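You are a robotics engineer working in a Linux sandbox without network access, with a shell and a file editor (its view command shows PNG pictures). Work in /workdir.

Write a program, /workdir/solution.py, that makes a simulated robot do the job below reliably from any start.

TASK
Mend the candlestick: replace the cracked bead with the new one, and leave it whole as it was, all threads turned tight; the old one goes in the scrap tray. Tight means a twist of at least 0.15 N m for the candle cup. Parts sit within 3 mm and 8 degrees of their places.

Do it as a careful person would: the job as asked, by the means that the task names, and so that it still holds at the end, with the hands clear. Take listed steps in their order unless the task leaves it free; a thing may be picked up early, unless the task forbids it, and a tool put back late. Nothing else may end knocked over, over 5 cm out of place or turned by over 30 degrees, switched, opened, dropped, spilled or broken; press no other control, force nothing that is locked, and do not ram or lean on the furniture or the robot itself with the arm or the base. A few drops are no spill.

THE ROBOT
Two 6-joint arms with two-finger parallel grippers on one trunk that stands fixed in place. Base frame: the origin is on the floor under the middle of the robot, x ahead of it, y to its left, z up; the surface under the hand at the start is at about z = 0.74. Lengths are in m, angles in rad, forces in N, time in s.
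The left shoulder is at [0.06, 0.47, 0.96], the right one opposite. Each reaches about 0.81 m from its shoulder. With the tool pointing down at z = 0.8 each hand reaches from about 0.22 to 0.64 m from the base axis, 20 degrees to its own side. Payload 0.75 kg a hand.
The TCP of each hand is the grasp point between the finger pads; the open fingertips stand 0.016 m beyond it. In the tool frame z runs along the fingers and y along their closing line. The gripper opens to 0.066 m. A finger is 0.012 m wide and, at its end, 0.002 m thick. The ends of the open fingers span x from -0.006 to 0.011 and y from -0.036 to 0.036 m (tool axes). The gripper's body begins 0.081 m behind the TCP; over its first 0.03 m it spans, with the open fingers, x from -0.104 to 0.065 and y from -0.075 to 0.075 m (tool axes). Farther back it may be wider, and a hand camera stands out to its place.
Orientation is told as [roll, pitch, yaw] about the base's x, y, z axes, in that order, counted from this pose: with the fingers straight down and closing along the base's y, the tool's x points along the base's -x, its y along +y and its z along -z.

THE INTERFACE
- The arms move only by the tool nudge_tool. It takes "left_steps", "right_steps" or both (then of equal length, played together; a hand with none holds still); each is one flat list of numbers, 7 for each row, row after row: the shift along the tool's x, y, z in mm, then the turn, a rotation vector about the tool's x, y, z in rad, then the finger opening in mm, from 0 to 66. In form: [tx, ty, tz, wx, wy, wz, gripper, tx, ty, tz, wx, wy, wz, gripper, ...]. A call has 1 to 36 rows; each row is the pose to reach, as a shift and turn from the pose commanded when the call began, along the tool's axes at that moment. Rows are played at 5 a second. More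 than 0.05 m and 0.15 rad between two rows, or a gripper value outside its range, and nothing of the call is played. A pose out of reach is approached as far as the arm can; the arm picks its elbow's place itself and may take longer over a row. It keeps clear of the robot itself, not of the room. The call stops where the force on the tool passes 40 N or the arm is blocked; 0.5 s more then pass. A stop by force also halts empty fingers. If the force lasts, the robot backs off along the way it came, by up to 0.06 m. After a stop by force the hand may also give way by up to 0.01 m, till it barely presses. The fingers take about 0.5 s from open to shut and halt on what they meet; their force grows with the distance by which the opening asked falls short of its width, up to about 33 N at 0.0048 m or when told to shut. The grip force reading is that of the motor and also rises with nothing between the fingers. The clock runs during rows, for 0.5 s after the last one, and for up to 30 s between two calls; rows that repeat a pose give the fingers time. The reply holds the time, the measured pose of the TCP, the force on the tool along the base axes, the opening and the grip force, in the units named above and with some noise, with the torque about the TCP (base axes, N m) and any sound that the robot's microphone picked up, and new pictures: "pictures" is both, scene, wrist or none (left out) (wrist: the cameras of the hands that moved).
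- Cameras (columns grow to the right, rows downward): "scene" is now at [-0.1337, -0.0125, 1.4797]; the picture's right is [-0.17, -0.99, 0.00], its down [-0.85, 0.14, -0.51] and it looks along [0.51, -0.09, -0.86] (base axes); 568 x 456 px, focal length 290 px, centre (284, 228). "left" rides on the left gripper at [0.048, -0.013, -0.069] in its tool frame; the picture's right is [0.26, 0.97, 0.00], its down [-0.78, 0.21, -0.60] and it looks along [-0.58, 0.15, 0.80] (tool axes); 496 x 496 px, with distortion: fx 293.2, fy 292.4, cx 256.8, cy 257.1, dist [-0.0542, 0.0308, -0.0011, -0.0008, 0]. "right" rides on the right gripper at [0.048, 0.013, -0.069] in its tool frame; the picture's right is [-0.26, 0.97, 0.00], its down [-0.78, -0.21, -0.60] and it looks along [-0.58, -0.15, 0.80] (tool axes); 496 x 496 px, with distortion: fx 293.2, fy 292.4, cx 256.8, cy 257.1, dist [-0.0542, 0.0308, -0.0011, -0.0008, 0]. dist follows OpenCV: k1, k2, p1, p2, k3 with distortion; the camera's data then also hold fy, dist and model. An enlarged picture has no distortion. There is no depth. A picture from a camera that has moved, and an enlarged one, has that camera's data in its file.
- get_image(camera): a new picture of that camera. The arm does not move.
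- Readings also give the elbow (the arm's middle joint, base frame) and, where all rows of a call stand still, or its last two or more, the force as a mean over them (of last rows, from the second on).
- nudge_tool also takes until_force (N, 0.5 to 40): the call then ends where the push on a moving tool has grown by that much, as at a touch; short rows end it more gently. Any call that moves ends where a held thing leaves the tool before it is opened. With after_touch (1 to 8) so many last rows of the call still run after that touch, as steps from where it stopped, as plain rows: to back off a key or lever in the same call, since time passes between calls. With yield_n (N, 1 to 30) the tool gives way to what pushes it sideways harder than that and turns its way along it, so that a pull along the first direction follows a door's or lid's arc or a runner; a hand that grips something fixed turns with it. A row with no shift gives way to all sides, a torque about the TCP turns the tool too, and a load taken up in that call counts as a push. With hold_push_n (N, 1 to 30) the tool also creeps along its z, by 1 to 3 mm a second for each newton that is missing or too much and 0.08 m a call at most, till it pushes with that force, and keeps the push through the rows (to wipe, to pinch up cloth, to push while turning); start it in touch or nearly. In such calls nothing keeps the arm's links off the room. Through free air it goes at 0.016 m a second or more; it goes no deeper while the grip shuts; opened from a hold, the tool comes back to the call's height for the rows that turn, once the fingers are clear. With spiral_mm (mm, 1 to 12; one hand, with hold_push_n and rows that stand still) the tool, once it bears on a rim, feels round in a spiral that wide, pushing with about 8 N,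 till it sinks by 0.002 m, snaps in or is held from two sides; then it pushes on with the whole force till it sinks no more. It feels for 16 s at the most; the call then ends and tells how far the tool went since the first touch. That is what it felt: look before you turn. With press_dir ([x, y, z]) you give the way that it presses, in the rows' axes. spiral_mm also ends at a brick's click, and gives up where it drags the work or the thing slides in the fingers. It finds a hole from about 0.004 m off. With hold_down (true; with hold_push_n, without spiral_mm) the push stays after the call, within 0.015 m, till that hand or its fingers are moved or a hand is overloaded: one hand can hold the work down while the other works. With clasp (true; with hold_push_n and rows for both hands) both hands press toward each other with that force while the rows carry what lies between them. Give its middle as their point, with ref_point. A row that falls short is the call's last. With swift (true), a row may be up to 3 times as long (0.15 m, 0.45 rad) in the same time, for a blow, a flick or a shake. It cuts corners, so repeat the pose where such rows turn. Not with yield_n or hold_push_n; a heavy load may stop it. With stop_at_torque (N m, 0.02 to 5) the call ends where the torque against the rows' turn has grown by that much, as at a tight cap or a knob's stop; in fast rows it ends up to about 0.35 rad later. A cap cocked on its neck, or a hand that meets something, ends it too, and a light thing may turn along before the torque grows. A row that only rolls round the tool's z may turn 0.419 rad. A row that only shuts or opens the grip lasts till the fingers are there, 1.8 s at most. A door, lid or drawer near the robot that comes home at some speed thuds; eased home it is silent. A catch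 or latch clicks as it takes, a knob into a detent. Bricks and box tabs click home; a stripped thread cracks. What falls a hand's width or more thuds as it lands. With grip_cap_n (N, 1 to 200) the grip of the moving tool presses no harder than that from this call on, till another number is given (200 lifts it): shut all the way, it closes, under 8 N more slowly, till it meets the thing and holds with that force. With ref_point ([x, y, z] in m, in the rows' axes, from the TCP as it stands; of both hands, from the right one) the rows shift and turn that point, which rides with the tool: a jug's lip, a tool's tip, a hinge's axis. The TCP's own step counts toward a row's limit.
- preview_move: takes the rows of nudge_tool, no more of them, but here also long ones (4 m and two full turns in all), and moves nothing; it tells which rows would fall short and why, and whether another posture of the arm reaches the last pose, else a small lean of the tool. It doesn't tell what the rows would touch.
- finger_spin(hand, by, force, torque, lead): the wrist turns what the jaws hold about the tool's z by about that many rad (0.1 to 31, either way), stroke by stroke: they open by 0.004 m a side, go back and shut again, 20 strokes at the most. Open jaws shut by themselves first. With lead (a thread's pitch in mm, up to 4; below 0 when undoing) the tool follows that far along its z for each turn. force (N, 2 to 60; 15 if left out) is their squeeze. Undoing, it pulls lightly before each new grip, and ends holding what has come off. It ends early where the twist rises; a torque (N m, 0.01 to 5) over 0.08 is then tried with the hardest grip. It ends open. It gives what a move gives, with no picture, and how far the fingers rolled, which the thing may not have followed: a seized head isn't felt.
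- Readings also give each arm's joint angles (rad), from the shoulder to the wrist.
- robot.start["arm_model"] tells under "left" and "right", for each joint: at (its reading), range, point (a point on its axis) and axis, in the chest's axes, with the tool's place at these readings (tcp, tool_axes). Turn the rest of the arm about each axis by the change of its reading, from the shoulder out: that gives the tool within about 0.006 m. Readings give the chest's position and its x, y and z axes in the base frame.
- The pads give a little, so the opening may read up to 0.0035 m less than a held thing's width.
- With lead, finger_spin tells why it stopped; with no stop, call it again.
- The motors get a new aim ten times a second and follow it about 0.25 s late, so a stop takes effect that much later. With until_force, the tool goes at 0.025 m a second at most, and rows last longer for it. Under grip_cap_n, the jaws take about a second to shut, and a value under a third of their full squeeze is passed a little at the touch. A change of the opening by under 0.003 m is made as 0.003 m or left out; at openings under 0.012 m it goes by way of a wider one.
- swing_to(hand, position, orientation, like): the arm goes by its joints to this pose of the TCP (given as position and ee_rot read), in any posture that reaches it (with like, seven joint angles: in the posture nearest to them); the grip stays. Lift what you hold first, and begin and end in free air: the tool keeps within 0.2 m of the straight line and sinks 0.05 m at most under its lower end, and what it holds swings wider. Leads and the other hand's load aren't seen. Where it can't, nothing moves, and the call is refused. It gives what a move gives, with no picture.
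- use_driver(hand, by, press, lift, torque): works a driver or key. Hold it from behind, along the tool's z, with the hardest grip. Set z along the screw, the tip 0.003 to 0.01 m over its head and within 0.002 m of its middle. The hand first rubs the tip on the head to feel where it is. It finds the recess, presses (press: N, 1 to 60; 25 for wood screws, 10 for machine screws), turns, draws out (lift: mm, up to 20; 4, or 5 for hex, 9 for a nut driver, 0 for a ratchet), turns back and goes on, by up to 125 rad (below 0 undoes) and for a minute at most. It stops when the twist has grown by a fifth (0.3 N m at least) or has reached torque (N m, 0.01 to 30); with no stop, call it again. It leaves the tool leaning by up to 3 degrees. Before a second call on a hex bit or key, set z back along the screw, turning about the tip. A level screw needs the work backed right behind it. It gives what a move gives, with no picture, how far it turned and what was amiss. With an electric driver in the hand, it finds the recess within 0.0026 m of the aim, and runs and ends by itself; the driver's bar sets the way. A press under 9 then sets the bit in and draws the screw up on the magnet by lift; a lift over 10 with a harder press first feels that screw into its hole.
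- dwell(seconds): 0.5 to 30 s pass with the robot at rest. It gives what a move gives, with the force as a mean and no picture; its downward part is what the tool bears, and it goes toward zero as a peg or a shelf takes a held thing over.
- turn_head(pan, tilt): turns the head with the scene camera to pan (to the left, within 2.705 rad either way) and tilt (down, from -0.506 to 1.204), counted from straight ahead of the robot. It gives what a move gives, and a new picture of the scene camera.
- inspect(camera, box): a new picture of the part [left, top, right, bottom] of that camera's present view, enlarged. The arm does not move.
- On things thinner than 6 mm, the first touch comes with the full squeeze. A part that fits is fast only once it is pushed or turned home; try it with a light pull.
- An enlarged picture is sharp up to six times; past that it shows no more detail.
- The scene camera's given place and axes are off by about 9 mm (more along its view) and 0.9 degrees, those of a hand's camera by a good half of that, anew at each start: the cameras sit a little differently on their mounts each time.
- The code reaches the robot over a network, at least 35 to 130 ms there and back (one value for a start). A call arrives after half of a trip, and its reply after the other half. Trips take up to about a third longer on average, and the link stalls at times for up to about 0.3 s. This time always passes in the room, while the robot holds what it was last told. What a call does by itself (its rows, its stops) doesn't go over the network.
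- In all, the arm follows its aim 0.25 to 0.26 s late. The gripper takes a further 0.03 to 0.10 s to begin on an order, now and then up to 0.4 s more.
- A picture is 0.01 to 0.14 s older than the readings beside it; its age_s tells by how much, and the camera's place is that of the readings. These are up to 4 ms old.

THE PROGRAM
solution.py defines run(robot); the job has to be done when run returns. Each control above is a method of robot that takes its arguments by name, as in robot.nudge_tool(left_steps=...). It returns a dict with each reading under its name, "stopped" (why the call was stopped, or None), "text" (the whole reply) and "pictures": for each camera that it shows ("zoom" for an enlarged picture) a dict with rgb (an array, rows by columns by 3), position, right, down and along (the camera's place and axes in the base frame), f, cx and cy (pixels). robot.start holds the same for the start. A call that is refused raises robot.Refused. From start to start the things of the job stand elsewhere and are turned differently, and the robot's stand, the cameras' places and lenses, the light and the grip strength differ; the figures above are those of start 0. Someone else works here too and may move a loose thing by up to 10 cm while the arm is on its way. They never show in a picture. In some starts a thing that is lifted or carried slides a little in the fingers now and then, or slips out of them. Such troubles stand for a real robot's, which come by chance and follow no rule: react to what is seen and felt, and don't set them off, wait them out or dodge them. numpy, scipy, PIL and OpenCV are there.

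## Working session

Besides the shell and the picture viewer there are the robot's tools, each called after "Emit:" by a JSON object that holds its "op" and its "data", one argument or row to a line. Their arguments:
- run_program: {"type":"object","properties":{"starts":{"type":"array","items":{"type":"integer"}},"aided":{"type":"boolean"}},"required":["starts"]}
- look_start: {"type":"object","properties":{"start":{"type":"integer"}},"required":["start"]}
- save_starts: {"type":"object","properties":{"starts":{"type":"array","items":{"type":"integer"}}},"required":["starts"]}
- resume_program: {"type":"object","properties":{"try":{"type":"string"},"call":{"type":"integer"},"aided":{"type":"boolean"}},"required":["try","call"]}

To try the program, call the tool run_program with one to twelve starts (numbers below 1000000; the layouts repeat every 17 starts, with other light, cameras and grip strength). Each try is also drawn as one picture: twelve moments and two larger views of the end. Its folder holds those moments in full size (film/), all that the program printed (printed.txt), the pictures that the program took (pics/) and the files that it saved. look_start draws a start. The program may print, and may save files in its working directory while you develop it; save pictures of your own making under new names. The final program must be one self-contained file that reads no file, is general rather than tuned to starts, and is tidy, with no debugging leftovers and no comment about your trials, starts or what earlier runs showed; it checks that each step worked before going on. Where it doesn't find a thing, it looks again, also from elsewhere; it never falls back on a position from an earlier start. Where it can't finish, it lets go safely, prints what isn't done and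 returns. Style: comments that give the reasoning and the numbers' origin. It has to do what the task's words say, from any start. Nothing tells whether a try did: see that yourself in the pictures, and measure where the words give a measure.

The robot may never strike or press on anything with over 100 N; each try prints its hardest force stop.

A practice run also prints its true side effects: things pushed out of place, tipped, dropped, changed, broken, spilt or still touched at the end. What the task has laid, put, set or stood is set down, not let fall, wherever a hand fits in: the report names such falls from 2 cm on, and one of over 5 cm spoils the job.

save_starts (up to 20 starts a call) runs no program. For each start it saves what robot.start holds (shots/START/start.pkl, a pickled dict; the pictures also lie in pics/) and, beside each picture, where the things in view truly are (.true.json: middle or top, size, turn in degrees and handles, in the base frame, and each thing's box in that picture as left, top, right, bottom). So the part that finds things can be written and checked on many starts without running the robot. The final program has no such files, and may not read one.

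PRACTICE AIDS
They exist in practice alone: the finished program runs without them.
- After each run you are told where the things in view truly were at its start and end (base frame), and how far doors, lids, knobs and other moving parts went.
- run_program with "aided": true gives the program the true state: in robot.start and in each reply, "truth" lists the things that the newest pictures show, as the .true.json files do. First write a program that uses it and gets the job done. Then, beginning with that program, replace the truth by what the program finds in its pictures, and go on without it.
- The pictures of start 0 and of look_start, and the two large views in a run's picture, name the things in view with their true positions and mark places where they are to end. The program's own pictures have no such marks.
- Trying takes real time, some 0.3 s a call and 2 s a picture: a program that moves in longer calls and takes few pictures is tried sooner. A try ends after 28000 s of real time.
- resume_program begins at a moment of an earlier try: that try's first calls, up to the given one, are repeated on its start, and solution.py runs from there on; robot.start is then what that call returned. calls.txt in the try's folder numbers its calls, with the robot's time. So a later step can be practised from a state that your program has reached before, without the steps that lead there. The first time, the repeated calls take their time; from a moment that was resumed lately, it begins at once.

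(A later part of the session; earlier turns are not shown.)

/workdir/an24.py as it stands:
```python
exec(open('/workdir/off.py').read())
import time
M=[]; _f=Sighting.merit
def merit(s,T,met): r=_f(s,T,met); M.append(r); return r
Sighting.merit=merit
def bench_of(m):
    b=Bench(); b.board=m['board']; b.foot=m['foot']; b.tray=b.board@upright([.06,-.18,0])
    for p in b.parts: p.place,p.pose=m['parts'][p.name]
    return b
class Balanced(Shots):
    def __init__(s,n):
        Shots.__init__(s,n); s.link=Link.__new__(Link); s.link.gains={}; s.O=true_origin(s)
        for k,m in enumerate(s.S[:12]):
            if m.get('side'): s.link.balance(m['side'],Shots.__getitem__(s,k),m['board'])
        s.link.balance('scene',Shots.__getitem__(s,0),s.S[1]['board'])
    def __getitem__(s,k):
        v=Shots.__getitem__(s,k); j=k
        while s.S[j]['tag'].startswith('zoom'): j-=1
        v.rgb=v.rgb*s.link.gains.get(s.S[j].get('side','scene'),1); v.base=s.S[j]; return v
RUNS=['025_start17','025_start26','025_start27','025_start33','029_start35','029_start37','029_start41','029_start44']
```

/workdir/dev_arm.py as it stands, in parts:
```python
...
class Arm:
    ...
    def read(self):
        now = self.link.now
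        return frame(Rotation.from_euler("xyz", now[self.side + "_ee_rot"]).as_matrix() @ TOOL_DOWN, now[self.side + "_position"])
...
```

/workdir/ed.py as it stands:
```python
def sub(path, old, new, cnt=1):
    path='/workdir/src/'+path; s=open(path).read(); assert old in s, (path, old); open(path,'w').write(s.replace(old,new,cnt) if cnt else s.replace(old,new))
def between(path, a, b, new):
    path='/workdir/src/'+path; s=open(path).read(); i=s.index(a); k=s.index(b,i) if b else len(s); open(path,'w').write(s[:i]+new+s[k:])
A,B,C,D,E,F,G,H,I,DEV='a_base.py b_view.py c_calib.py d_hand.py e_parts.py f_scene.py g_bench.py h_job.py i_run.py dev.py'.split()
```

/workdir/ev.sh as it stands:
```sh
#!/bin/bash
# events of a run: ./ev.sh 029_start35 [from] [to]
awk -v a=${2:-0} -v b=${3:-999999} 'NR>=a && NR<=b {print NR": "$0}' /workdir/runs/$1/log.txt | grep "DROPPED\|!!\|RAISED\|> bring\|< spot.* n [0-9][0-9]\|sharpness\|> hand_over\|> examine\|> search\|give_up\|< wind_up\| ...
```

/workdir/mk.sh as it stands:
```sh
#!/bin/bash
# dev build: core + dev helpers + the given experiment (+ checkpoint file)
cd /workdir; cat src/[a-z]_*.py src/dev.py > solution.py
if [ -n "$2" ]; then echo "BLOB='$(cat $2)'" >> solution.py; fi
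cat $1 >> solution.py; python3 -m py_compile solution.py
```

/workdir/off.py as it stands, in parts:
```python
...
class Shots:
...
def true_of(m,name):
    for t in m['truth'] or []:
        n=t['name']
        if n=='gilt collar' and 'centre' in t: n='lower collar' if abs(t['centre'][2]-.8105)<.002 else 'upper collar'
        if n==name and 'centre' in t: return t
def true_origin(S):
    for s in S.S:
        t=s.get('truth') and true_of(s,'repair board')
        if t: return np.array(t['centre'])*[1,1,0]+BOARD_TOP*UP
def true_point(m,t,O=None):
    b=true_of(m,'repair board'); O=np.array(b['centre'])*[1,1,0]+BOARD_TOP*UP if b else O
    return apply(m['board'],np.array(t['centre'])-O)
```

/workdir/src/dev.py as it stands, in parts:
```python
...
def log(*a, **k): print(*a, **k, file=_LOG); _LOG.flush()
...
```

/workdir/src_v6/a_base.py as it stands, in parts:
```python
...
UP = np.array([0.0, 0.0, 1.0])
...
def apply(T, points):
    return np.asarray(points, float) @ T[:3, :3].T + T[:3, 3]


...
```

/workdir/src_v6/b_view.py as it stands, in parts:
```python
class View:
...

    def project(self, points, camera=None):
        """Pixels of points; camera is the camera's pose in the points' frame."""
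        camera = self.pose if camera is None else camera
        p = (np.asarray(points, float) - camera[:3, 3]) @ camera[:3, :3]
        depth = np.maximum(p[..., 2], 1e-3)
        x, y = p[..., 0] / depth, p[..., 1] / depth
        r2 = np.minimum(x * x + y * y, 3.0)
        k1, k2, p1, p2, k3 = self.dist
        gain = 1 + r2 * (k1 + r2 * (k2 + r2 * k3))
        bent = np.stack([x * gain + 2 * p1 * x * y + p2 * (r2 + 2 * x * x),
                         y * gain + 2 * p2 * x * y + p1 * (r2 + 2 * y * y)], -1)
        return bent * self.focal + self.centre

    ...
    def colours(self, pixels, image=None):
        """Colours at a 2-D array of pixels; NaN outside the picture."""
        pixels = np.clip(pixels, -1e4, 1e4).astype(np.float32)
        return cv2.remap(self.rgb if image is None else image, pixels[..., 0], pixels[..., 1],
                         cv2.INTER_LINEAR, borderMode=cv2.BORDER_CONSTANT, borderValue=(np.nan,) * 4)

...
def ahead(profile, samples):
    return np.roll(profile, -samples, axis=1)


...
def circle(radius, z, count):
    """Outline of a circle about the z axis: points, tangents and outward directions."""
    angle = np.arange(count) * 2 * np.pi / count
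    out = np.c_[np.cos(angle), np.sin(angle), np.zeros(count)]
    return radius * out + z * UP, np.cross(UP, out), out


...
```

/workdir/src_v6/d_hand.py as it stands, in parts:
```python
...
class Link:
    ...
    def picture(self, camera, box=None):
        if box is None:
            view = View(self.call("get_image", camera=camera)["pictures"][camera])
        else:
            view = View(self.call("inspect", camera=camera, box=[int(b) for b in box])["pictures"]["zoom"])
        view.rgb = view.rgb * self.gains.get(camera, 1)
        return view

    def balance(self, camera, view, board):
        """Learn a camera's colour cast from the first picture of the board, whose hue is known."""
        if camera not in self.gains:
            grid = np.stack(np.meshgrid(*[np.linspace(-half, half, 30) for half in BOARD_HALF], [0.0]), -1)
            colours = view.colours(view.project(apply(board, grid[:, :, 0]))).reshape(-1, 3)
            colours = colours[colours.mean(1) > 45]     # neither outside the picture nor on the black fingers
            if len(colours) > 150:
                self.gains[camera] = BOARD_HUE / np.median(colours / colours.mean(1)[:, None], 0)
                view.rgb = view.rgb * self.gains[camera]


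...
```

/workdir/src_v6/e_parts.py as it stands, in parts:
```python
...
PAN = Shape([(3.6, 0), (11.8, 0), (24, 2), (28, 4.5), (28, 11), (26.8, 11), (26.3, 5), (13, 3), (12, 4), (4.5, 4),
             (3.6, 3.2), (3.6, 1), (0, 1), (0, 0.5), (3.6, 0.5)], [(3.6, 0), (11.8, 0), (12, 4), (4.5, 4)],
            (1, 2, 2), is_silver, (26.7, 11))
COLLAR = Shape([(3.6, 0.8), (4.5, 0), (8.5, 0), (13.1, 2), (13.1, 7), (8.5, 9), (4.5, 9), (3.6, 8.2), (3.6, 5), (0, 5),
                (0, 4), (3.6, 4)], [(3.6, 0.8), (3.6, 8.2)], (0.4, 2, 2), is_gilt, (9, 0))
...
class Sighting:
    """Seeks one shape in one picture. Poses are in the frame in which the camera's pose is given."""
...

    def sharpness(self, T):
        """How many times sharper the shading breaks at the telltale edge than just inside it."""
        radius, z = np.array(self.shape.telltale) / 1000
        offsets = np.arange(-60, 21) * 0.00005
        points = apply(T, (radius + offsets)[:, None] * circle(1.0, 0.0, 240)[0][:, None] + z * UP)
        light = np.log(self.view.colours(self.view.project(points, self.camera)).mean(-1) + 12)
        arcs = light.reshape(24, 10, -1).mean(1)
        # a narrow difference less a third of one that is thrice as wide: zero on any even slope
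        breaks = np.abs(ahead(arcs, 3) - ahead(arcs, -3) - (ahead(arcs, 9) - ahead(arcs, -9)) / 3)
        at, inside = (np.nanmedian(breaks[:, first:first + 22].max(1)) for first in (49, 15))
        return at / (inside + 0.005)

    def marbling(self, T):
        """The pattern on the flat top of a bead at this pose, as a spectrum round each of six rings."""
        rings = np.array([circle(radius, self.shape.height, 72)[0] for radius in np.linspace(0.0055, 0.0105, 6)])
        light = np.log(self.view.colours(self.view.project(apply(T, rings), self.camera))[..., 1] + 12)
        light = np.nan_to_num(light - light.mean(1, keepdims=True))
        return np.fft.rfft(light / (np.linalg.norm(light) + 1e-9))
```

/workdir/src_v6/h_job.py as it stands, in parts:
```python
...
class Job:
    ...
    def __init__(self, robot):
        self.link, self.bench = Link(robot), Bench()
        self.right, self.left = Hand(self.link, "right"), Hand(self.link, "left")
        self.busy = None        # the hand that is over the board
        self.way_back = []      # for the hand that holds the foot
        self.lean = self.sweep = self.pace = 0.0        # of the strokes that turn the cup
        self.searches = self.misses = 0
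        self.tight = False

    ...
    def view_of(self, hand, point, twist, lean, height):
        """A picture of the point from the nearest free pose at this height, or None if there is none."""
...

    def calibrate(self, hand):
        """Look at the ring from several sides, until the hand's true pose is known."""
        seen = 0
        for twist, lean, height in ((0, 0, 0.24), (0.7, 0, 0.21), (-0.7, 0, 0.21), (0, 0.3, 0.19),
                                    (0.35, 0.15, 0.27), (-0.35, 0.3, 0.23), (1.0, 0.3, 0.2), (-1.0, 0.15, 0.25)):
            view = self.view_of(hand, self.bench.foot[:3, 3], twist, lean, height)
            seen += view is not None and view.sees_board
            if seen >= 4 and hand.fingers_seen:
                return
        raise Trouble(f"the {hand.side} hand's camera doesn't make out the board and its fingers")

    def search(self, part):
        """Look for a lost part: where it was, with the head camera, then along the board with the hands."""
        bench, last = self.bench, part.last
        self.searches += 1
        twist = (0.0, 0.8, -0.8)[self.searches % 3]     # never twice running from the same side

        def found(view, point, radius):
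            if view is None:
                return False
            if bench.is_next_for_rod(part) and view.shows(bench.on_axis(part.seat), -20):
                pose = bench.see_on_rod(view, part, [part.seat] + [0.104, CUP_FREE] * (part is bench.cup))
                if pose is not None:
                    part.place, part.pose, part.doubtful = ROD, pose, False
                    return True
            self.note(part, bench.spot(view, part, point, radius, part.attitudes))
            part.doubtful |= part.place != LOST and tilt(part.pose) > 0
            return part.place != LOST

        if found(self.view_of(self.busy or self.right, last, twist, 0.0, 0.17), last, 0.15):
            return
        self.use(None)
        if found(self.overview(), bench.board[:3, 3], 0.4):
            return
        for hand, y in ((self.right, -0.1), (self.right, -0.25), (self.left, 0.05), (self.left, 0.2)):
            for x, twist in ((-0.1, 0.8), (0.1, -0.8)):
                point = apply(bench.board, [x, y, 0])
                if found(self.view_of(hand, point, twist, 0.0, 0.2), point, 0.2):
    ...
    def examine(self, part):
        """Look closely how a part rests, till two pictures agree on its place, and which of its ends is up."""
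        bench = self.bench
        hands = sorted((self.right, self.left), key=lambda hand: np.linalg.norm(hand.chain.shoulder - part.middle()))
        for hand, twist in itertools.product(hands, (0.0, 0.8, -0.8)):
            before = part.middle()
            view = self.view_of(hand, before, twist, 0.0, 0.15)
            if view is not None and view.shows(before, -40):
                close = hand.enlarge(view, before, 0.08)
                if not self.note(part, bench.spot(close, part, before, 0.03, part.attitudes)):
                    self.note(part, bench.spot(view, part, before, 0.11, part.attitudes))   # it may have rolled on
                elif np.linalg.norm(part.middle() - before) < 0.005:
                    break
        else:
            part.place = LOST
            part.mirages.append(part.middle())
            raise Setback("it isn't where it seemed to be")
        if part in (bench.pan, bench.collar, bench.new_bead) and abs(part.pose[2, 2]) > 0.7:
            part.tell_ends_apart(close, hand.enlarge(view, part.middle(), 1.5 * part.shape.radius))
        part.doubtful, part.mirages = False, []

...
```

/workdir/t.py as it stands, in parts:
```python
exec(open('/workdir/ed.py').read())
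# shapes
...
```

```bash
cd /workdir; sed -n '764,786p' runs/030_start18/log.txt | sed 's/  */ /g' | sed 's/| foot.*| pan/| pan/; s/| collar.*//' | cut -c1-200; echo; sed -n '430,452p' runs/030_start24/log.txt | sed 's/  */ /g' | sed 's/| foot.*| pan/| pan/; s/| collar.*//' | cut -c1-200; echo; sed -n '575,602p' runs/030_start38/log.txt | sed 's/  */ /g' | sed 's/| foot.*| collar/| collar/; s/| cracked.*//' | cut -c1-200
```

```text
 > plan (drip pan, on the rod) #419 t=877.5 r=1507
 < plan (right, H[3. 0. 7.]z[-0. 0. 1.], T[ -28.6 -119.7 17.7]z[-0. -0. -1.])
 > pick (right, H[3. 0. 7.]z[-0. 0. 1.], T[ -28.6 -119.7 17.7]z[-0. -0. -1.], drip pan) #419 t=877.5 r=1511
 < travel r #420 to [ -28.6 -119.7 57.7] miss 2.0 0.0 0.003 F [-0.9, -1.5, -0.4] gap 0.0655 gf 0.0 twist -0.48 q [0.77 0.47 1.79 0.06 0.9 0.57]
 < look shot 148 board False fingers 2 tcp [ -27.2 -121.1 57.7] gap 0.0655 | pan [ -31. -120. 5.] y70.0 t180 
 < sight drip pan on the bench mid [ -31.5 -120.2 5.2] off [-0.1 0.4 -0. ] foot [ 0.5 -0.7 0. ]
 < move r #422 to [ -28.7 -119.3 57.7] miss 1.1 -0.1 0.004 F [-2.6, -2.3, -1.0] gap 0.0655 gf 0.0
 < move r #423 to [ -28.7 -119.3 17.7] miss 0.8 0.7 0.005 F [-1.0, -1.3, -0.4] gap 0.0655 gf 0.0
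 < move r #424 to [ -28.7 -119.3 17.7] miss 0.7 0.1 0.003 F [1.0, 0.9, 0.2] gap 0.0655 gf 0.0
 < look shot 149 board False fingers 2 tcp [ -27.9 -119.2 17.8] gap 0.0655 | pan [ -31. -120. 5.] y70.0 t180 
 < sight drip pan on the bench mid [ -31.6 -120.2 5. ] off [-0. 0.1 -0.1] foot [ 0.5 -0.7 0. ] cpu 1.2
 < grip (0, 15) F [-0.4, -1.5, 1.0] gap 0.0552 gf 12.2
 < move r #427 to [ -29.2 -119.4 57.6] miss 1.2 -0.2 0.001 F [1.8, 1.2, -3.7] gap 0.0552 gf 12.9
 > put (right, drip pan, on the rod) #427 t=900.4 r=1535
 < look shot 150 board False fingers 2 tcp [ -28.3 -118.6 57.4] gap 0.0552 | pan [ -31. -121. 41.] y70.0 t180 
 < see_held held mid [ 3.6 -1.2 16.9] axis [-0.004 0.001 1. ] world mid [ -31.5 -120.9 40.5] merits [1.17 1.23 1.01 0.82 0.75 0.36 0.69 0.36 0.37]
 > hand_over (right, drip pan) #428 t=900.4 r=1537
 !! call 429 nudge_tool stopped in row 15 (right hand): the held thing left the tool; the commanded pose is now the measured one ['heard: thud', 'stopped in row 15 (right hand): the held thing left th
 < play RAISED Setback: the right arm stopped short (stopped in row 15 (right hand): the held thing left the tool; the commanded pose is now the measured one)
 < travel RAISED Setback: the right arm stopped short (stopped in row 15 (right hand): the held thing left the tool; the commanded pose is now the measured one)
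 < hand_over RAISED Setback: the right arm stopped short (stopped in row 15 (right hand): the held thing left the tool; the commanded pose is now the measured one)
 < put RAISED Setback: the right arm stopped short (stopped in row 15 (right hand): the held thing left the tool; the commanded pose is now the measured one)
 > recover (right) #429 t=905.8 r=1545

 > plan (drip pan, on the rod) #245 t=582.1 r=1112
 < plan (right, H[0.8 0. 9. ]z[0.3 0. 0.96], T[-23.8 -69.1 19.8]z[ 0.09 0.28 -0.96])
 > pick (right, H[0.8 0. 9. ]z[0.3 0. 0.96], T[-23.8 -69.1 19.8]z[ 0.09 0.28 -0.96], drip pan) #245 t=582.1 r=1115
 < travel r #246 to [-23.8 -69.1 59.8] miss 2.5 -2.4 0.008 F [-0.4, -0.9, -0.2] gap 0.066 gf 0.0 twist 0.38 q [ 0.81 0.3 2.14 0.31 0.47 -0.7 ]
 < look shot 73 board True fingers 2 tcp [-22.5 -71.8 57.6] gap 0.066 | pan [-23. -65. 8.] y67.0 t175 
 < sight drip pan on the bench mid [-22.2 -64.6 6.1] off [1. 2.6 0.6] foot [0.9 0.2 0. ]
 < move r #248 to [-22.7 -66.4 60.4] miss 0.3 -0.0 0.005 F [0.8, -0.8, -1.6] gap 0.066 gf 0.0
 < move r #249 to [-22.7 -66.4 20.4] miss 1.2 0.1 0.009 F [0.4, -0.1, -0.1] gap 0.066 gf 0.1
 < move r #250 to [-22.7 -66.4 20.4] miss 1.4 0.4 0.005 F [1.7, 1.1, -3.1] gap 0.066 gf 0.1
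 < move r #251 to [-22.7 -66.4 20.4] miss 0.7 0.2 0.004 F [-1.9, -0.2, 0.1] gap 0.066 gf 0.1
 < look shot 74 board True fingers 2 tcp [-23.3 -66.7 20.6] gap 0.066 | pan [-23. -65. 8.] y67.0 t175 
 < sight drip pan on the bench mid [-23. -66.4 6.2] off [-0.9 -1.7 0.1] foot [0.9 0.2 0. ]
 < move r #253 to [-23.6 -68.2 20.5] miss 0.9 0.7 0.003 F [1.3, 1.6, -2.5] gap 0.066 gf 0.0
 < move r #254 to [-23.6 -68.2 20.5] miss 0.8 0.7 0.002 F [0.0, -0.1, 1.8] gap 0.066 gf 0.1
 < grip (0, 15) F [-0.7, -2.0, 1.6] gap 0.055 gf 12.6
 < move r #256 to [-24.7 -68.2 61.1] miss 1.3 -1.0 0.003 F [1.9, 2.1, -2.8] gap 0.055 gf 12.6
 > put (right, drip pan, on the rod) #256 t=604.9 r=1143
 < look shot 75 board True fingers 2 tcp [-25.9 -68.7 60.1] gap 0.055 | pan [-25. -66. 47.] y67.0 t175 
 < see_held held mid [ 2.2 0. 14.9] axis [ 0.295 -0.001 0.955] world mid [-25.3 -66.5 45.3] merits [0.78 0.76 1.1 0.65 0.84 0.43 0.67 0.55 0.45]
 > hand_over (right, drip pan) #257 t=604.9 r=1145
 < travel r #258 to [ -0.4 46. 142.3] miss 0.8 -4.1 0.013 F [1.0, 0.9, -1.1] gap 0.055 gf 12.5 twist -2.56 q [0.69 0.47 2.08 2.02 0.96 0.56]
 < look shot 76 board True fingers 2 tcp [ 0.1 46.6 138.8] gap 0.055 | pan [ 1. 60. 137.] y-138.0 t95 
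 < see_held held mid [ 2.2 0. 14.9] axis [ 0.295 -0.001 0.955] world mid [ 0.1 61.4 136.4] merits [0.77 0.69 1.16 0.53 1.17 0.43 0.45 0.43 0.35]

 > pick (right, H[ 3.4 0. 18.5]z[-0.1 0. -1. ], T[-94.6 117.7 18.8]z[ 0.03 0.09 -1. ], upper collar) #356 t=766.3 r=1326
 < travel l #357 to [-91.1 505.3 248. ] miss 0.5 0.9 0.009 F [1.9, -0.3, 0.6] gap 0.042 gf 0.0 twist 0.28 q [ 0.27 -0.39 2.16 0. 1.35 0.27]
 < travel r #358 to [-94.6 117.7 58.8] miss 4.0 0.9 0.004 F [0.0, -0.4, 0.1] gap 0.042 gf 0.2 twist 0.13 q [ 1.15 0.76 1.25 -0.05 1.07 -0.19]
 < look shot 100 board False fingers 2 tcp [-98.4 116.3 59.7] gap 0.042 | collar [-95. 115. 4.] y167.0 t0 
 < sight upper collar on the bench mid [-94.7 115.9 4.4] off [ 0.3 -0.3 -0.1] foot [ 0.2 -0.6 0. ]
 < move r #360 to [-94.3 117.4 58.7] miss 1.6 1.5 0.004 F [-0.8, -1.1, 1.8] gap 0.042 gf 0.1
 < move r #361 to [-94.3 117.4 58.7] miss 1.2 -1.0 0.003 F [0.9, 0.9, -0.9] gap 0.042 gf 0.0
 < move r #362 to [-94.3 117.4 18.7] miss 1.1 0.2 0.002 F [-0.2, -1.6, 0.4] gap 0.042 gf 0.0
 < move r #363 to [-94.3 117.4 18.7] miss 0.7 -0.2 0.002 F [-0.6, 0.4, -0.4] gap 0.042 gf 0.1
 < look shot 101 board False fingers 2 tcp [-93.9 118. 18.5] gap 0.042 | collar [-95. 115. 4.] y167.0 t0 
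 < sight upper collar on the bench mid [-95.4 116.1 4.5] off [-0.6 0.2 0.1] foot [ 0.2 -0.6 0. ]
 < grip (0, 15) F [0.6, 1.1, -0.2] gap 0.0258 gf 13.0
 < move r #366 to [-94.3 118.6 58.8] miss 1.8 -4.0 0.005 F [0.8, 3.9, -2.0] gap 0.0258 gf 12.3
 > put (right, upper collar, on the rod) #366 t=792.9 r=1354
 < look shot 102 board False fingers 2 tcp [-93.5 120.2 54.8] gap 0.0258 | collar [-93. 118. 41.] y167.0 t0 
 < see_held held mid [ 3.2 -0.4 13.7] axis [-0.101 0.002 -0.995] world mid [-93.7 118.3 40.9] merits [1.48 1.4 1.48 0.89 0.94 0.74 0.96 0.68 0.97]
 > thread (right, upper collar, T[ 0.2 -0.6 89. ]z[0. 0. 1.]) #367 t=792.9 r=1355
 < travel r #368 to [ 0.9 1.1 143.4] miss 1.8 -4.2 0.011 F [-2.4, -2.9, -1.0] gap 0.0258 gf 12.2 twist 0.10 q [ 0.86 0.52 1.41 -0.05 1.17 -0.15]
 < look shot 103 board True fingers 2 tcp [ 2.4 -0.4 139.1] gap 0.0258 | collar [ 2. -2. 125.] y149.0 t1 
 < see_held held mid [ 2.7 -0.4 13.7] axis [-0.101 0.002 -0.995] world mid [ 1.8 -1.7 125.2] merits [1.33 1.33 1.35 1.03 0.9 0.79 0.8 0.67 0.86]
 < move r #370 to [ 1.2 1. 135.4] miss 0.3 -1.5 0.004 F [1.0, 1.5, -1.5] gap 0.0258 gf 12.2
 < move r #371 to [ 1.2 1. 135.4] miss 0.4 -0.9 0.002 F [1.0, 0.8, -0.2] gap 0.0258 gf 12.1
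 < move r #372 to [ 1.2 1. 121.4] miss 1.5 0.7 0.001 F [-0.5, -1.3, 1.5] gap 0.0258 gf 12.8
 < look shot 104 board True fingers 2 tcp [ 1.8 2.3 122.3] gap 0.0258 | collar [ 2. 0. 109.] y151.0 t18 
 < see_held held mid [ 2. -0.9 15.2] axis [-0.375 -0.003 -0.927] world mid [ 2.3 1.4 106.9] merits [0.86 1.53 0.74 1.52 0.73 1.47 0.62 0.87 0.85]
 < thread RAISED Setback: it doesn't go down over the rod
 < put RAISED Setback: it doesn't go down over the rod
 > recover (right) #373 t=804.3 r=1375
```

```bash
cd /workdir; python3 - <<'E'
exec(open('/workdir/ed.py').read())
sub(D,'''        view.rgb = view.rgb * self.gains.get(camera, 1)
        return view
''','''        view.tint(self.gains.get(camera, np.ones(3)))
        return view
''')
sub(D,"                view.rgb = view.rgb * self.gains[camera]\n","                view.tint(self.gains[camera])\n")
sub(B,'''    def project(self, points, camera=None):''','''    def tint(self, gains):
        """Scale red, green and blue; what was overexposed stays white."""
        self.rgb = np.float32(np.minimum(self.rgb * gains, 255 * gains.min()))

    def project(self, points, camera=None):''')
between(E,"    def sharpness(self, T):","    def marbling",'''    def sharpness(self, T):
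        """How many times sharper the shading breaks at the telltale edge than just inside it."""
        radius, z = np.array(self.shape.telltale) / 1000
        offsets = np.arange(-60, 21) * 0.00005
        points = apply(T, (radius + offsets)[:, None] * circle(1.0, 0.0, 240)[0][:, None] + z * UP)
        pixels = self.view.project(points, self.camera)
        arcs = np.log(self.view.colours(pixels).mean(-1) + 12).reshape(24, 10, -1).mean(1)
        # a narrow difference less a third of one that is thrice as wide: zero on any even slope
        breaks = np.abs(ahead(arcs, 3) - ahead(arcs, -3) - (ahead(arcs, 9) - ahead(arcs, -9)) / 3)
        at, inside = (breaks[:, first:first + 22].max(1) for first in (49, 15))
        # the part has to go on 0.7 mm beyond the break, or else that is just its silhouette
        goes_on = self.view.colours(pixels, self.coloured)[:, 74].reshape(24, 10).mean(1) > 0.5
        return np.nanmedian(at * goes_on) / (np.nanmedian(inside) + 0.005)

''')
sub(H,'''        for hand, twist in itertools.product(hands, (0.0, 0.8, -0.8)):
            before''','''        for hand, twist in itertools.product(hands, self.sides()):
            before''')
sub(H,'''        self.searches += 1
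        twist = (0.0, 0.8, -0.8)[self.searches % 3]     # never twice running from the same side

''','''
''')
sub(H,"        bench, last = self.bench, part.last\n\n","        bench, last = self.bench, part.last\n\n")
sub(H,"self.view_of(self.busy or self.right, last, twist, 0.0, 0.17)","self.view_of(self.busy or self.right, last, self.sides()[0], 0.0, 0.17)")
sub(H,'''    def calibrate(self, hand):''','''    def sides(self):
        """Three twists to look from, each time in another order: a view that misleads isn't taken again and again."""
        self.looks += 1
        return np.roll([0.0, 0.8, -0.8], 1 - self.looks)

    def calibrate(self, hand):''')
sub(H,"self.searches = self.misses = 0","self.looks = self.misses = 0")
E
grep -n "searches" src/*.py; cat > an29.py <<'E'
exec(open('/workdir/an24.py').read())
for run in RUNS[4:]+['030_start18','030_start24','030_start38']:
    S=Shots(run) if run.startswith('030') else Balanced(run); O=true_origin(S); s=''
    for k,d in enumerate(S.S):
        if 'showing' not in d or not d.get('truth'): continue
        for name,shape in (('drip pan',PAN),('upper collar',COLLAR)):
            t=true_of(d,name)
            if t is None or np.linalg.norm(true_point(d,t,O)-d['showing'][:3,3])>0.02: continue
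            v=S[k]; s+=f" {name[-3:]} t{t['tilt']}:{Sighting(v,v.pose,shape).sharpness(d['showing']):.1f}"
    print(run,s)
E
python3 an29.py
```

```text
029_start35  pan t0:20.3 lar t0:0.4 lar t0:0.7 lar t0:0.6
029_start37  pan t0:36.3 lar t0:0.6
029_start41  lar t0:0.6
029_start44  pan t19:10.0 lar t0:0.4
030_start18  pan t175:0.6 lar t0:0.4 pan t175:0.3 pan t175:0.4 pan t180:0.1 pan t180:0.6 pan t180:0.0 pan t180:0.0 pan t180:0.0 pan t180:0.3 pan t180:0.2 pan t180:0.0 pan t180:0.0 pan t180:0.0 pan t180:0.0 pan t180:0.0
030_start24  pan t175:0.5 lar t26:0.8 pan t0:0.0
030_start38  pan t0:16.2 lar t180:29.3 lar t0:0.5 lar t0:0.4
```

```bash
cd /workdir; ./mk.sh none.py
```

```text
(no output)
```

Emit:
{"op": "run_program", "data": {
  "starts": [20,23,25,28,30,32,50,43],
  "aided": true
}}

```text
start 20: the program ran to its end; ended at 1106 s after 517 calls; force stops 0; side effects: none; picture: runs/031_start20/film.png
truly, at the start (base frame, m): silver stem middle [0.48, -0.048, 0.791], turned -90.0 degrees; gilt collar middle [0.48, -0.048, 0.81], turned -90.0 degrees; new bead middle [0.486, 0.093, 0.765], turned 168.0 degrees; drip pan middle [0.48, -0.048, 0.855], turned -90.0 degrees; candle cup middle [0.48, -0.048, 0.873], turned -90.0 degrees; cracked bead middle [0.48, -0.048, 0.828], turned -90.0 degrees; candle scrap top [0.54, -0.228, 0.756], turned -90.0 degrees; candlestick foot middle [0.48, -0.048, 0.808], turned -90.0 degrees; repair board middle [0.48, -0.048, 0.75], turned -90.0 degrees; scrap tray middle [0.54, -0.228, 0.766], turned -90.0 degrees
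truly, at the end (base frame, m): silver stem middle [0.479, -0.048, 0.791], turned -95.0 degrees; gilt collar middle [0.479, -0.048, 0.81], turned -95.0 degrees; new bead middle [0.479, -0.048, 0.828], turned 38.0 degrees; drip pan middle [0.479, -0.048, 0.855], turned -94.0 degrees; candle cup middle [0.479, -0.047, 0.873], turned 141.0 degrees; cracked bead middle [0.539, -0.228, 0.769], turned -127.0 degrees; candle scrap top [0.54, -0.228, 0.756], turned -90.0 degrees; scrap tray middle [0.54, -0.228, 0.766], turned -90.0 degrees
The candlestick is mended, and the cracked bead lies in the scrap tray.

start 23: the program ran to its end; ended at 625 s after 312 calls; force stops 0; side effects: none; picture: runs/031_start23/film.png
truly, at the start (base frame, m): silver stem middle [0.48, -0.098, 0.791], turned -90.0 degrees; gilt collar middle [0.48, -0.098, 0.81], turned -90.0 degrees; new bead middle [0.538, 0.005, 0.765], turned -144.0 degrees; drip pan middle [0.48, -0.098, 0.855], turned -90.0 degrees; candle cup middle [0.48, -0.098, 0.873], turned -90.0 degrees; cracked bead middle [0.48, -0.098, 0.828], turned -90.0 degrees; candle scrap top [0.54, -0.278, 0.756], turned -90.0 degrees; candlestick foot middle [0.48, -0.098, 0.808], turned -90.0 degrees; repair board middle [0.48, -0.098, 0.75], turned -90.0 degrees; scrap tray middle [0.54, -0.278, 0.766], turned -90.0 degrees
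truly, at the end (base frame, m): silver stem middle [0.481, -0.098, 0.791], turned -90.0 degrees; gilt collar middle [0.481, -0.098, 0.81], turned -91.0 degrees; new bead middle [0.481, -0.098, 0.828], turned 178.0 degrees; gilt collar middle [0.481, -0.098, 0.845], turned -91.0 degrees; drip pan middle [0.481, -0.098, 0.855], turned -92.0 degrees; candle cup middle [0.481, -0.097, 0.873], turned 50.0 degrees; cracked bead middle [0.54, -0.28, 0.769], turned -125.0 degrees; candle scrap top [0.54, -0.278, 0.756], turned -90.0 degrees; scrap tray middle [0.54, -0.278, 0.766], turned -90.0 degrees; candlestick foot middle [0.481, -0.097, 0.808], turned -90.0 degrees; repair board middle [0.48, -0.098, 0.75], turned -90.0 degrees
The candlestick is mended, and the cracked bead lies in the scrap tray.

start 25: the program ran to its end; ended at 804 s after 404 calls; force stops 0; side effects: none; picture: runs/031_start25/film.png
truly, at the start (base frame, m): silver stem middle [0.48, -0.098, 0.791], turned -90.0 degrees; gilt collar middle [0.48, -0.098, 0.81], turned -90.0 degrees; new bead middle [0.442, 0.056, 0.765], turned 45.0 degrees; drip pan middle [0.48, -0.098, 0.855], turned -90.0 degrees; candle cup middle [0.48, -0.098, 0.873], turned -90.0 degrees; cracked bead middle [0.48, -0.098, 0.828], turned -90.0 degrees; candle scrap top [0.54, -0.278, 0.756], turned -90.0 degrees; candlestick foot middle [0.48, -0.098, 0.808], turned -90.0 degrees; repair board middle [0.48, -0.098, 0.75], turned -90.0 degrees; scrap tray middle [0.54, -0.278, 0.766], turned -90.0 degrees
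truly, at the end (base frame, m): silver stem middle [0.48, -0.098, 0.791], turned -94.0 degrees; gilt collar middle [0.48, -0.098, 0.81], turned -94.0 degrees; new bead middle [0.48, -0.098, 0.828], turned 1.0 degrees; gilt collar middle [0.481, -0.098, 0.845], turned -95.0 degrees; drip pan middle [0.48, -0.098, 0.855], turned -125.0 degrees; candle cup middle [0.48, -0.098, 0.873], turned 74.0 degrees; cracked bead middle [0.543, -0.277, 0.769], turned -126.0 degrees; candle scrap top [0.54, -0.277, 0.756], turned -90.0 degrees; scrap tray middle [0.54, -0.277, 0.766], turned -90.0 degrees; candlestick foot middle [0.48, -0.098, 0.808], turned -94.0 degrees; repair board middle [0.48, -0.097, 0.75], turned -90.0 degrees
The candlestick is mended, and the cracked bead lies in the scrap tray.

start 28: the program ran to its end; ended at 682 s after 337 calls; force stops 0; side effects: none; picture: runs/031_start28/film.png
truly, at the start (base frame, m): silver stem middle [0.38, -0.048, 0.791], turned -90.0 degrees; gilt collar middle [0.38, -0.048, 0.81], turned -90.0 degrees; new bead middle [0.497, 0.063, 0.765], turned -29.0 degrees; drip pan middle [0.38, -0.048, 0.855], turned -90.0 degrees; candle cup middle [0.38, -0.048, 0.873], turned -90.0 degrees; cracked bead middle [0.38, -0.048, 0.828], turned -90.0 degrees; candle scrap top [0.44, -0.228, 0.756], turned -90.0 degrees; scrap tray middle [0.44, -0.228, 0.766], turned -90.0 degrees; candlestick foot middle [0.38, -0.048, 0.808], turned -90.0 degrees; repair board middle [0.38, -0.048, 0.75], turned -90.0 degrees
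truly, at the end (base frame, m): silver stem middle [0.379, -0.048, 0.791], turned -92.0 degrees; gilt collar middle [0.379, -0.048, 0.81], turned -93.0 degrees; new bead middle [0.379, -0.048, 0.828], turned -48.0 degrees; gilt collar middle [0.379, -0.048, 0.845], turned -94.0 degrees; drip pan middle [0.379, -0.048, 0.855], turned -94.0 degrees; candle cup middle [0.379, -0.047, 0.873], turned 5.0 degrees; cracked bead middle [0.442, -0.227, 0.769], turned -145.0 degrees; candle scrap top [0.439, -0.227, 0.756], turned -90.0 degrees; scrap tray middle [0.439, -0.227, 0.766], turned -90.0 degrees; candlestick foot middle [0.379, -0.047, 0.808], turned -92.0 degrees; repair board middle [0.379, -0.047, 0.75], turned -90.0 degrees
The candlestick is mended, and the cracked bead lies in the scrap tray.

start 30: the program ran to its end; ended at 746 s after 346 calls; force stops 0; side effects: none; picture: runs/031_start30/film.png
truly, at the start (base frame, m): silver stem middle [0.43, -0.048, 0.791], turned -90.0 degrees; gilt collar middle [0.43, -0.048, 0.81], turned -90.0 degrees; new bead middle [0.43, 0.123, 0.765], turned -108.0 degrees; drip pan middle [0.43, -0.048, 0.855], turned -90.0 degrees; candle cup middle [0.43, -0.048, 0.873], turned -90.0 degrees; cracked bead middle [0.43, -0.048, 0.828], turned -90.0 degrees; candle scrap top [0.49, -0.228, 0.756], turned -90.0 degrees; candlestick foot middle [0.43, -0.048, 0.808], turned -90.0 degrees; repair board middle [0.43, -0.048, 0.75], turned -90.0 degrees; scrap tray middle [0.49, -0.228, 0.766], turned -90.0 degrees
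truly, at the end (base frame, m): silver stem middle [0.429, -0.049, 0.791], turned -91.0 degrees; gilt collar middle [0.43, -0.049, 0.81], turned -91.0 degrees; new bead middle [0.429, -0.049, 0.828], turned -163.0 degrees; gilt collar middle [0.43, -0.049, 0.845], turned -19.0 degrees; drip pan middle [0.43, -0.049, 0.855], turned -34.0 degrees; candle cup middle [0.429, -0.049, 0.873], turned 95.0 degrees; cracked bead middle [0.491, -0.228, 0.769], turned -144.0 degrees; candle scrap top [0.49, -0.228, 0.756], turned -90.0 degrees; scrap tray middle [0.49, -0.228, 0.766], turned -90.0 degrees; candlestick foot middle [0.429, -0.049, 0.808], turned -91.0 degrees
The candlestick is mended, and the cracked bead lies in the scrap tray.

start 32: the program ran to its end; ended at 910 s after 395 calls; force stops 0; side effects: none; picture: runs/031_start32/film.png
truly, at the start (base frame, m): silver stem middle [0.48, -0.048, 0.791], turned -90.0 degrees; gilt collar middle [0.48, -0.048, 0.81], turned -90.0 degrees; new bead middle [0.519, 0.15, 0.765], turned 60.0 degrees; drip pan middle [0.48, -0.048, 0.855], turned -90.0 degrees; candle cup middle [0.48, -0.048, 0.873], turned -90.0 degrees; cracked bead middle [0.48, -0.048, 0.828], turned -90.0 degrees; candle scrap top [0.54, -0.228, 0.756], turned -90.0 degrees; scrap tray middle [0.54, -0.228, 0.766], turned -90.0 degrees; candlestick foot middle [0.48, -0.048, 0.808], turned -90.0 degrees; repair board middle [0.48, -0.048, 0.75], turned -90.0 degrees
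truly, at the end (base frame, m): silver stem middle [0.481, -0.05, 0.791], turned -88.0 degrees; gilt collar middle [0.481, -0.05, 0.81], turned -89.0 degrees; new bead middle [0.482, -0.05, 0.828], turned 77.0 degrees; gilt collar middle [0.482, -0.05, 0.845], turned -90.0 degrees; drip pan middle [0.482, -0.05, 0.855], turned -144.0 degrees; candle cup middle [0.481, -0.05, 0.873], turned 102.0 degrees; cracked bead middle [0.543, -0.23, 0.769], turned -125.0 degrees; candle scrap top [0.541, -0.229, 0.756], turned -90.0 degrees; scrap tray middle [0.541, -0.229, 0.766], turned -90.0 degrees
The candlestick is mended, and the cracked bead lies in the scrap tray.

start 50: the program ran to its end; ended at 614 s after 317 calls; force stops 0; side effects: none; picture: runs/031_start50/film.png
truly, at the start (base frame, m): silver stem middle [0.38, -0.148, 0.791], turned -90.0 degrees; gilt collar middle [0.38, -0.148, 0.81], turned -90.0 degrees; new bead middle [0.355, 0.049, 0.765], turned -90.0 degrees; drip pan middle [0.38, -0.148, 0.855], turned -90.0 degrees; candle cup middle [0.38, -0.148, 0.873], turned -90.0 degrees; cracked bead middle [0.38, -0.148, 0.828], turned -90.0 degrees; candle scrap top [0.44, -0.328, 0.756], turned -90.0 degrees; scrap tray middle [0.44, -0.328, 0.766], turned -90.0 degrees; candlestick foot middle [0.38, -0.148, 0.808], turned -90.0 degrees; repair board middle [0.38, -0.148, 0.75], turned -90.0 degrees
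truly, at the end (base frame, m): silver stem middle [0.38, -0.147, 0.791], turned -90.0 degrees; gilt collar middle [0.38, -0.147, 0.81], turned -90.0 degrees; new bead middle [0.38, -0.147, 0.828], turned -89.0 degrees; drip pan middle [0.38, -0.147, 0.855], turned -90.0 degrees; candle cup middle [0.38, -0.146, 0.873], turned 87.0 degrees; cracked bead middle [0.44, -0.326, 0.769], turned -144.0 degrees; candle scrap top [0.44, -0.327, 0.756], turned -90.0 degrees; scrap tray middle [0.44, -0.327, 0.766], turned -90.0 degrees; candlestick foot middle [0.38, -0.146, 0.808], turned -90.0 degrees; repair board middle [0.38, -0.147, 0.75], turned -90.0 degrees; nail brush middle [0.712, 0.55, 0.917], turned -90.0 degrees
The candlestick is mended, and the cracked bead lies in the scrap tray.

start 43: the program ran to its end; ended at 851 s after 442 calls; force stops 0; side effects: none; picture: runs/031_start43/film.png
truly, at the start (base frame, m): silver stem middle [0.33, -0.098, 0.791], turned -90.0 degrees; gilt collar middle [0.33, -0.098, 0.81], turned -90.0 degrees; new bead middle [0.302, 0.018, 0.765], turned -12.0 degrees; drip pan middle [0.33, -0.098, 0.855], turned -90.0 degrees; candle cup middle [0.33, -0.098, 0.873], turned -90.0 degrees; cracked bead middle [0.33, -0.098, 0.828], turned -90.0 degrees; candle scrap top [0.39, -0.278, 0.756], turned -90.0 degrees; candlestick foot middle [0.33, -0.098, 0.808], turned -90.0 degrees; repair board middle [0.33, -0.098, 0.75], turned -90.0 degrees; scrap tray middle [0.39, -0.278, 0.766], turned -90.0 degrees; candlestick leaflet middle [0.684, -0.162, 0.873], turned -95.0 degrees
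truly, at the end (base frame, m): silver stem middle [0.331, -0.098, 0.791], turned -93.0 degrees; gilt collar middle [0.331, -0.098, 0.81], turned -84.0 degrees; new bead middle [0.331, -0.098, 0.828], turned 171.0 degrees; drip pan middle [0.331, -0.098, 0.855], turned -93.0 degrees; candle cup middle [0.331, -0.098, 0.873], turned 37.0 degrees; cracked bead middle [0.387, -0.279, 0.769], turned -144.0 degrees; candle scrap top [0.39, -0.278, 0.756], turned -90.0 degrees; scrap tray middle [0.39, -0.278, 0.766], turned -90.0 degrees; candlestick foot middle [0.331, -0.097, 0.808], turned -91.0 degrees; repair board middle [0.33, -0.098, 0.75], turned -90.0 degrees; nail brush middle [0.662, 0.6, 0.917], turned -90.0 degrees
The candlestick is mended, and the cracked bead lies in the scrap tray.
```

```bash
cd /workdir; for d in runs/031_*; do echo "== $d"; W=110 ./ev.sh $(basename $d) | grep -v "> bring\|n 34 mid.*axis \[ *0. *0. *-\?1.\]"; done
```

```text
== runs/031_start20
28: > examine (new bead) #24
35: > at_foot (unscrew, 8) #28
325: !! call 221 nudge_tool stopped in row 6 (left hand): the held thing left the tool
332: > search (new bead) #223
335: < spot new bead r 0.15 n 34 none  [1.02 1.02 1.02 1.02] cpu 1.0
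341: > examine (new bead) #228
367: > hand_over (left, new bead) #245
409: > examine (new bead) #274
575: > at_foot (tighten, 8) #375
682: < wind_up 0.02069
728: < wind_up 0.2437
742: END 517 1106.3 real 2403 cpu 111
== runs/031_start23
28: > examine (new bead) #24
35: > at_foot (unscrew, 8) #28
385: > at_foot (tighten, 8) #230
475: < wind_up 0.2533
489: END 312 624.6 real 1391 cpu 62
== runs/031_start25
28: > examine (new bead) #24
35: > at_foot (unscrew, 8) #28
154: !! call 101 nudge_tool stopped in row 14 (right hand): the held thing left the tool
161: > search (drip pan) #103
165: < spot drip pan r 0.15 n 14 mid [ -80.8 -202.5 8.9] axis [-0.03 -0.02 1. ]  [1.49 1.48 1.47 1.45] cpu 2.9
167: > examine (drip pan) #105
171: < spot drip pan r 0.03 n 14 mid [ -80.4 -199.6 6.1] axis [0. 0. 1.]  [1.57 1.57 1.57 1.57] cpu 3.5
173: < sharpness 17.13
333: !! call 198 nudge_tool stopped in row 8 (right hand): the held thing left the tool
340: > search (drip pan) #201
344: < spot drip pan r 0.15 n 14 mid [ -79.7 -199.9 5.6] axis [0. 0. 1.]  [1.54 1.53 1.53 1.53] cpu 2.3
346: > examine (drip pan) #203
350: < spot drip pan r 0.03 n 14 mid [ -79.4 -200.1 5.8] axis [0. 0. 1.]  [1.45 1.44 1.44 1.44] cpu 3.7
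352: < sharpness 33.13
408: !! call 242 nudge_tool stopped in row 12 (right hand): the held thing left the tool
414: > search (candle cup) #244
419: > examine (candle cup) #246
452: < thread RAISED Setback: it doesn't go down over the rod
453: < put RAISED Setback: it doesn't go down over the rod
474: < thread RAISED Setback: it doesn't go down over the rod
475: < put RAISED Setback: it doesn't go down over the rod
494: > examine (candle cup) #290
535: > at_foot (tighten, 8) #314
633: < wind_up 0.1933
647: END 404 804.2 real 1628 cpu 98
== runs/031_start28
28: > examine (new bead) #24
39: > at_foot (unscrew, 8) #31
270: < sight RAISED Setback: it has been moved
281: < sight RAISED Setback: it has been moved
436: > at_foot (tighten, 8) #259
522: < wind_up 0.2479
536: END 337 681.5 real 1468 cpu 71
== runs/031_start30
28: > examine (new bead) #24
35: > at_foot (unscrew, 8) #28
157: !! call 104 nudge_tool stopped in row 11 (right hand): the held thing left the tool
164: > search (drip pan) #106
168: < spot drip pan r 0.15 n 14 mid [ -30.2 -124.5 5.5] axis [0. 0. 1.]  [1.46 1.46 1.45 1.45] cpu 3.7
170: > examine (drip pan) #108
174: < spot drip pan r 0.03 n 14 mid [ -31. -125.1 6. ] axis [0. 0. 1.]  [1.34 1.34 1.32 1.3 ] cpu 4.7
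176: < sharpness 13.19
198: !! call 122 nudge_tool stopped in row 7 (right hand): the held thing left the tool
205: > search (upper collar) #124
209: < spot upper collar r 0.15 n 14 mid [-175.9 59.2 -7.6] axis [0. 0. 1.]  [1.61 1.61 1.59 1.59] cpu 1.2
211: > examine (upper collar) #126
216: < spot upper collar r 0.03 n 14 mid [-176.3 59.8 -7.5] axis [0. 0. 1.]  [1.44 1.43 1.41 1.4 ] cpu 1.6
218: < sharpness 33.32
315: > hand_over (right, upper collar) #186
354: > examine (upper collar) #213
358: < spot upper collar r 0.03 n 14 mid [-93.9 96. 4.4] axis [0. 0. 1.]  [1.45 1.45 1.44 1.44] cpu 1.3
360: < sharpness 0.86
471: > at_foot (tighten, 8) #280
545: < wind_up 0.2707
559: END 346 746.2 real 1495 cpu 88
== runs/031_start32
28: > examine (new bead) #24
35: > at_foot (unscrew, 8) #28
405: < sight RAISED Setback: it isn't where it was
409: > search (candle cup) #262
448: > at_foot (tighten, 8) #283
568: < wind_up 0.2411
582: END 395 910.2 real 2088 cpu 88
== runs/031_start43
28: > examine (new bead) #24
35: > at_foot (unscrew, 8) #28
249: !! call 153 nudge_tool stopped in row 12 (right hand): the held thing left the tool
256: > search (new bead) #156
262: > examine (new bead) #158
288: > hand_over (right, new bead) #175
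328: > examine (new bead) #202
352: > hand_over (right, new bead) #217
394: > examine (new bead) #246
549: < thread RAISED Setback: it doesn't go down over the rod
550: < put RAISED Setback: it doesn't go down over the rod
575: > at_foot (tighten, 8) #353
672: < wind_up 0.226
686: END 442 851.4 real 1616 cpu 94
== runs/031_start50
28: > examine (new bead) #24
35: > at_foot (unscrew, 8) #28
246: < sight RAISED Setback: it isn't where it was
251: > search (new bead) #153
395: < thread RAISED Setback: it doesn't go down over the rod
396: < put RAISED Setback: it doesn't go down over the rod
423: > at_foot (tighten, 8) #252
496: < wind_up 0.2436
510: END 317 614.0 real 1345 cpu 56
```

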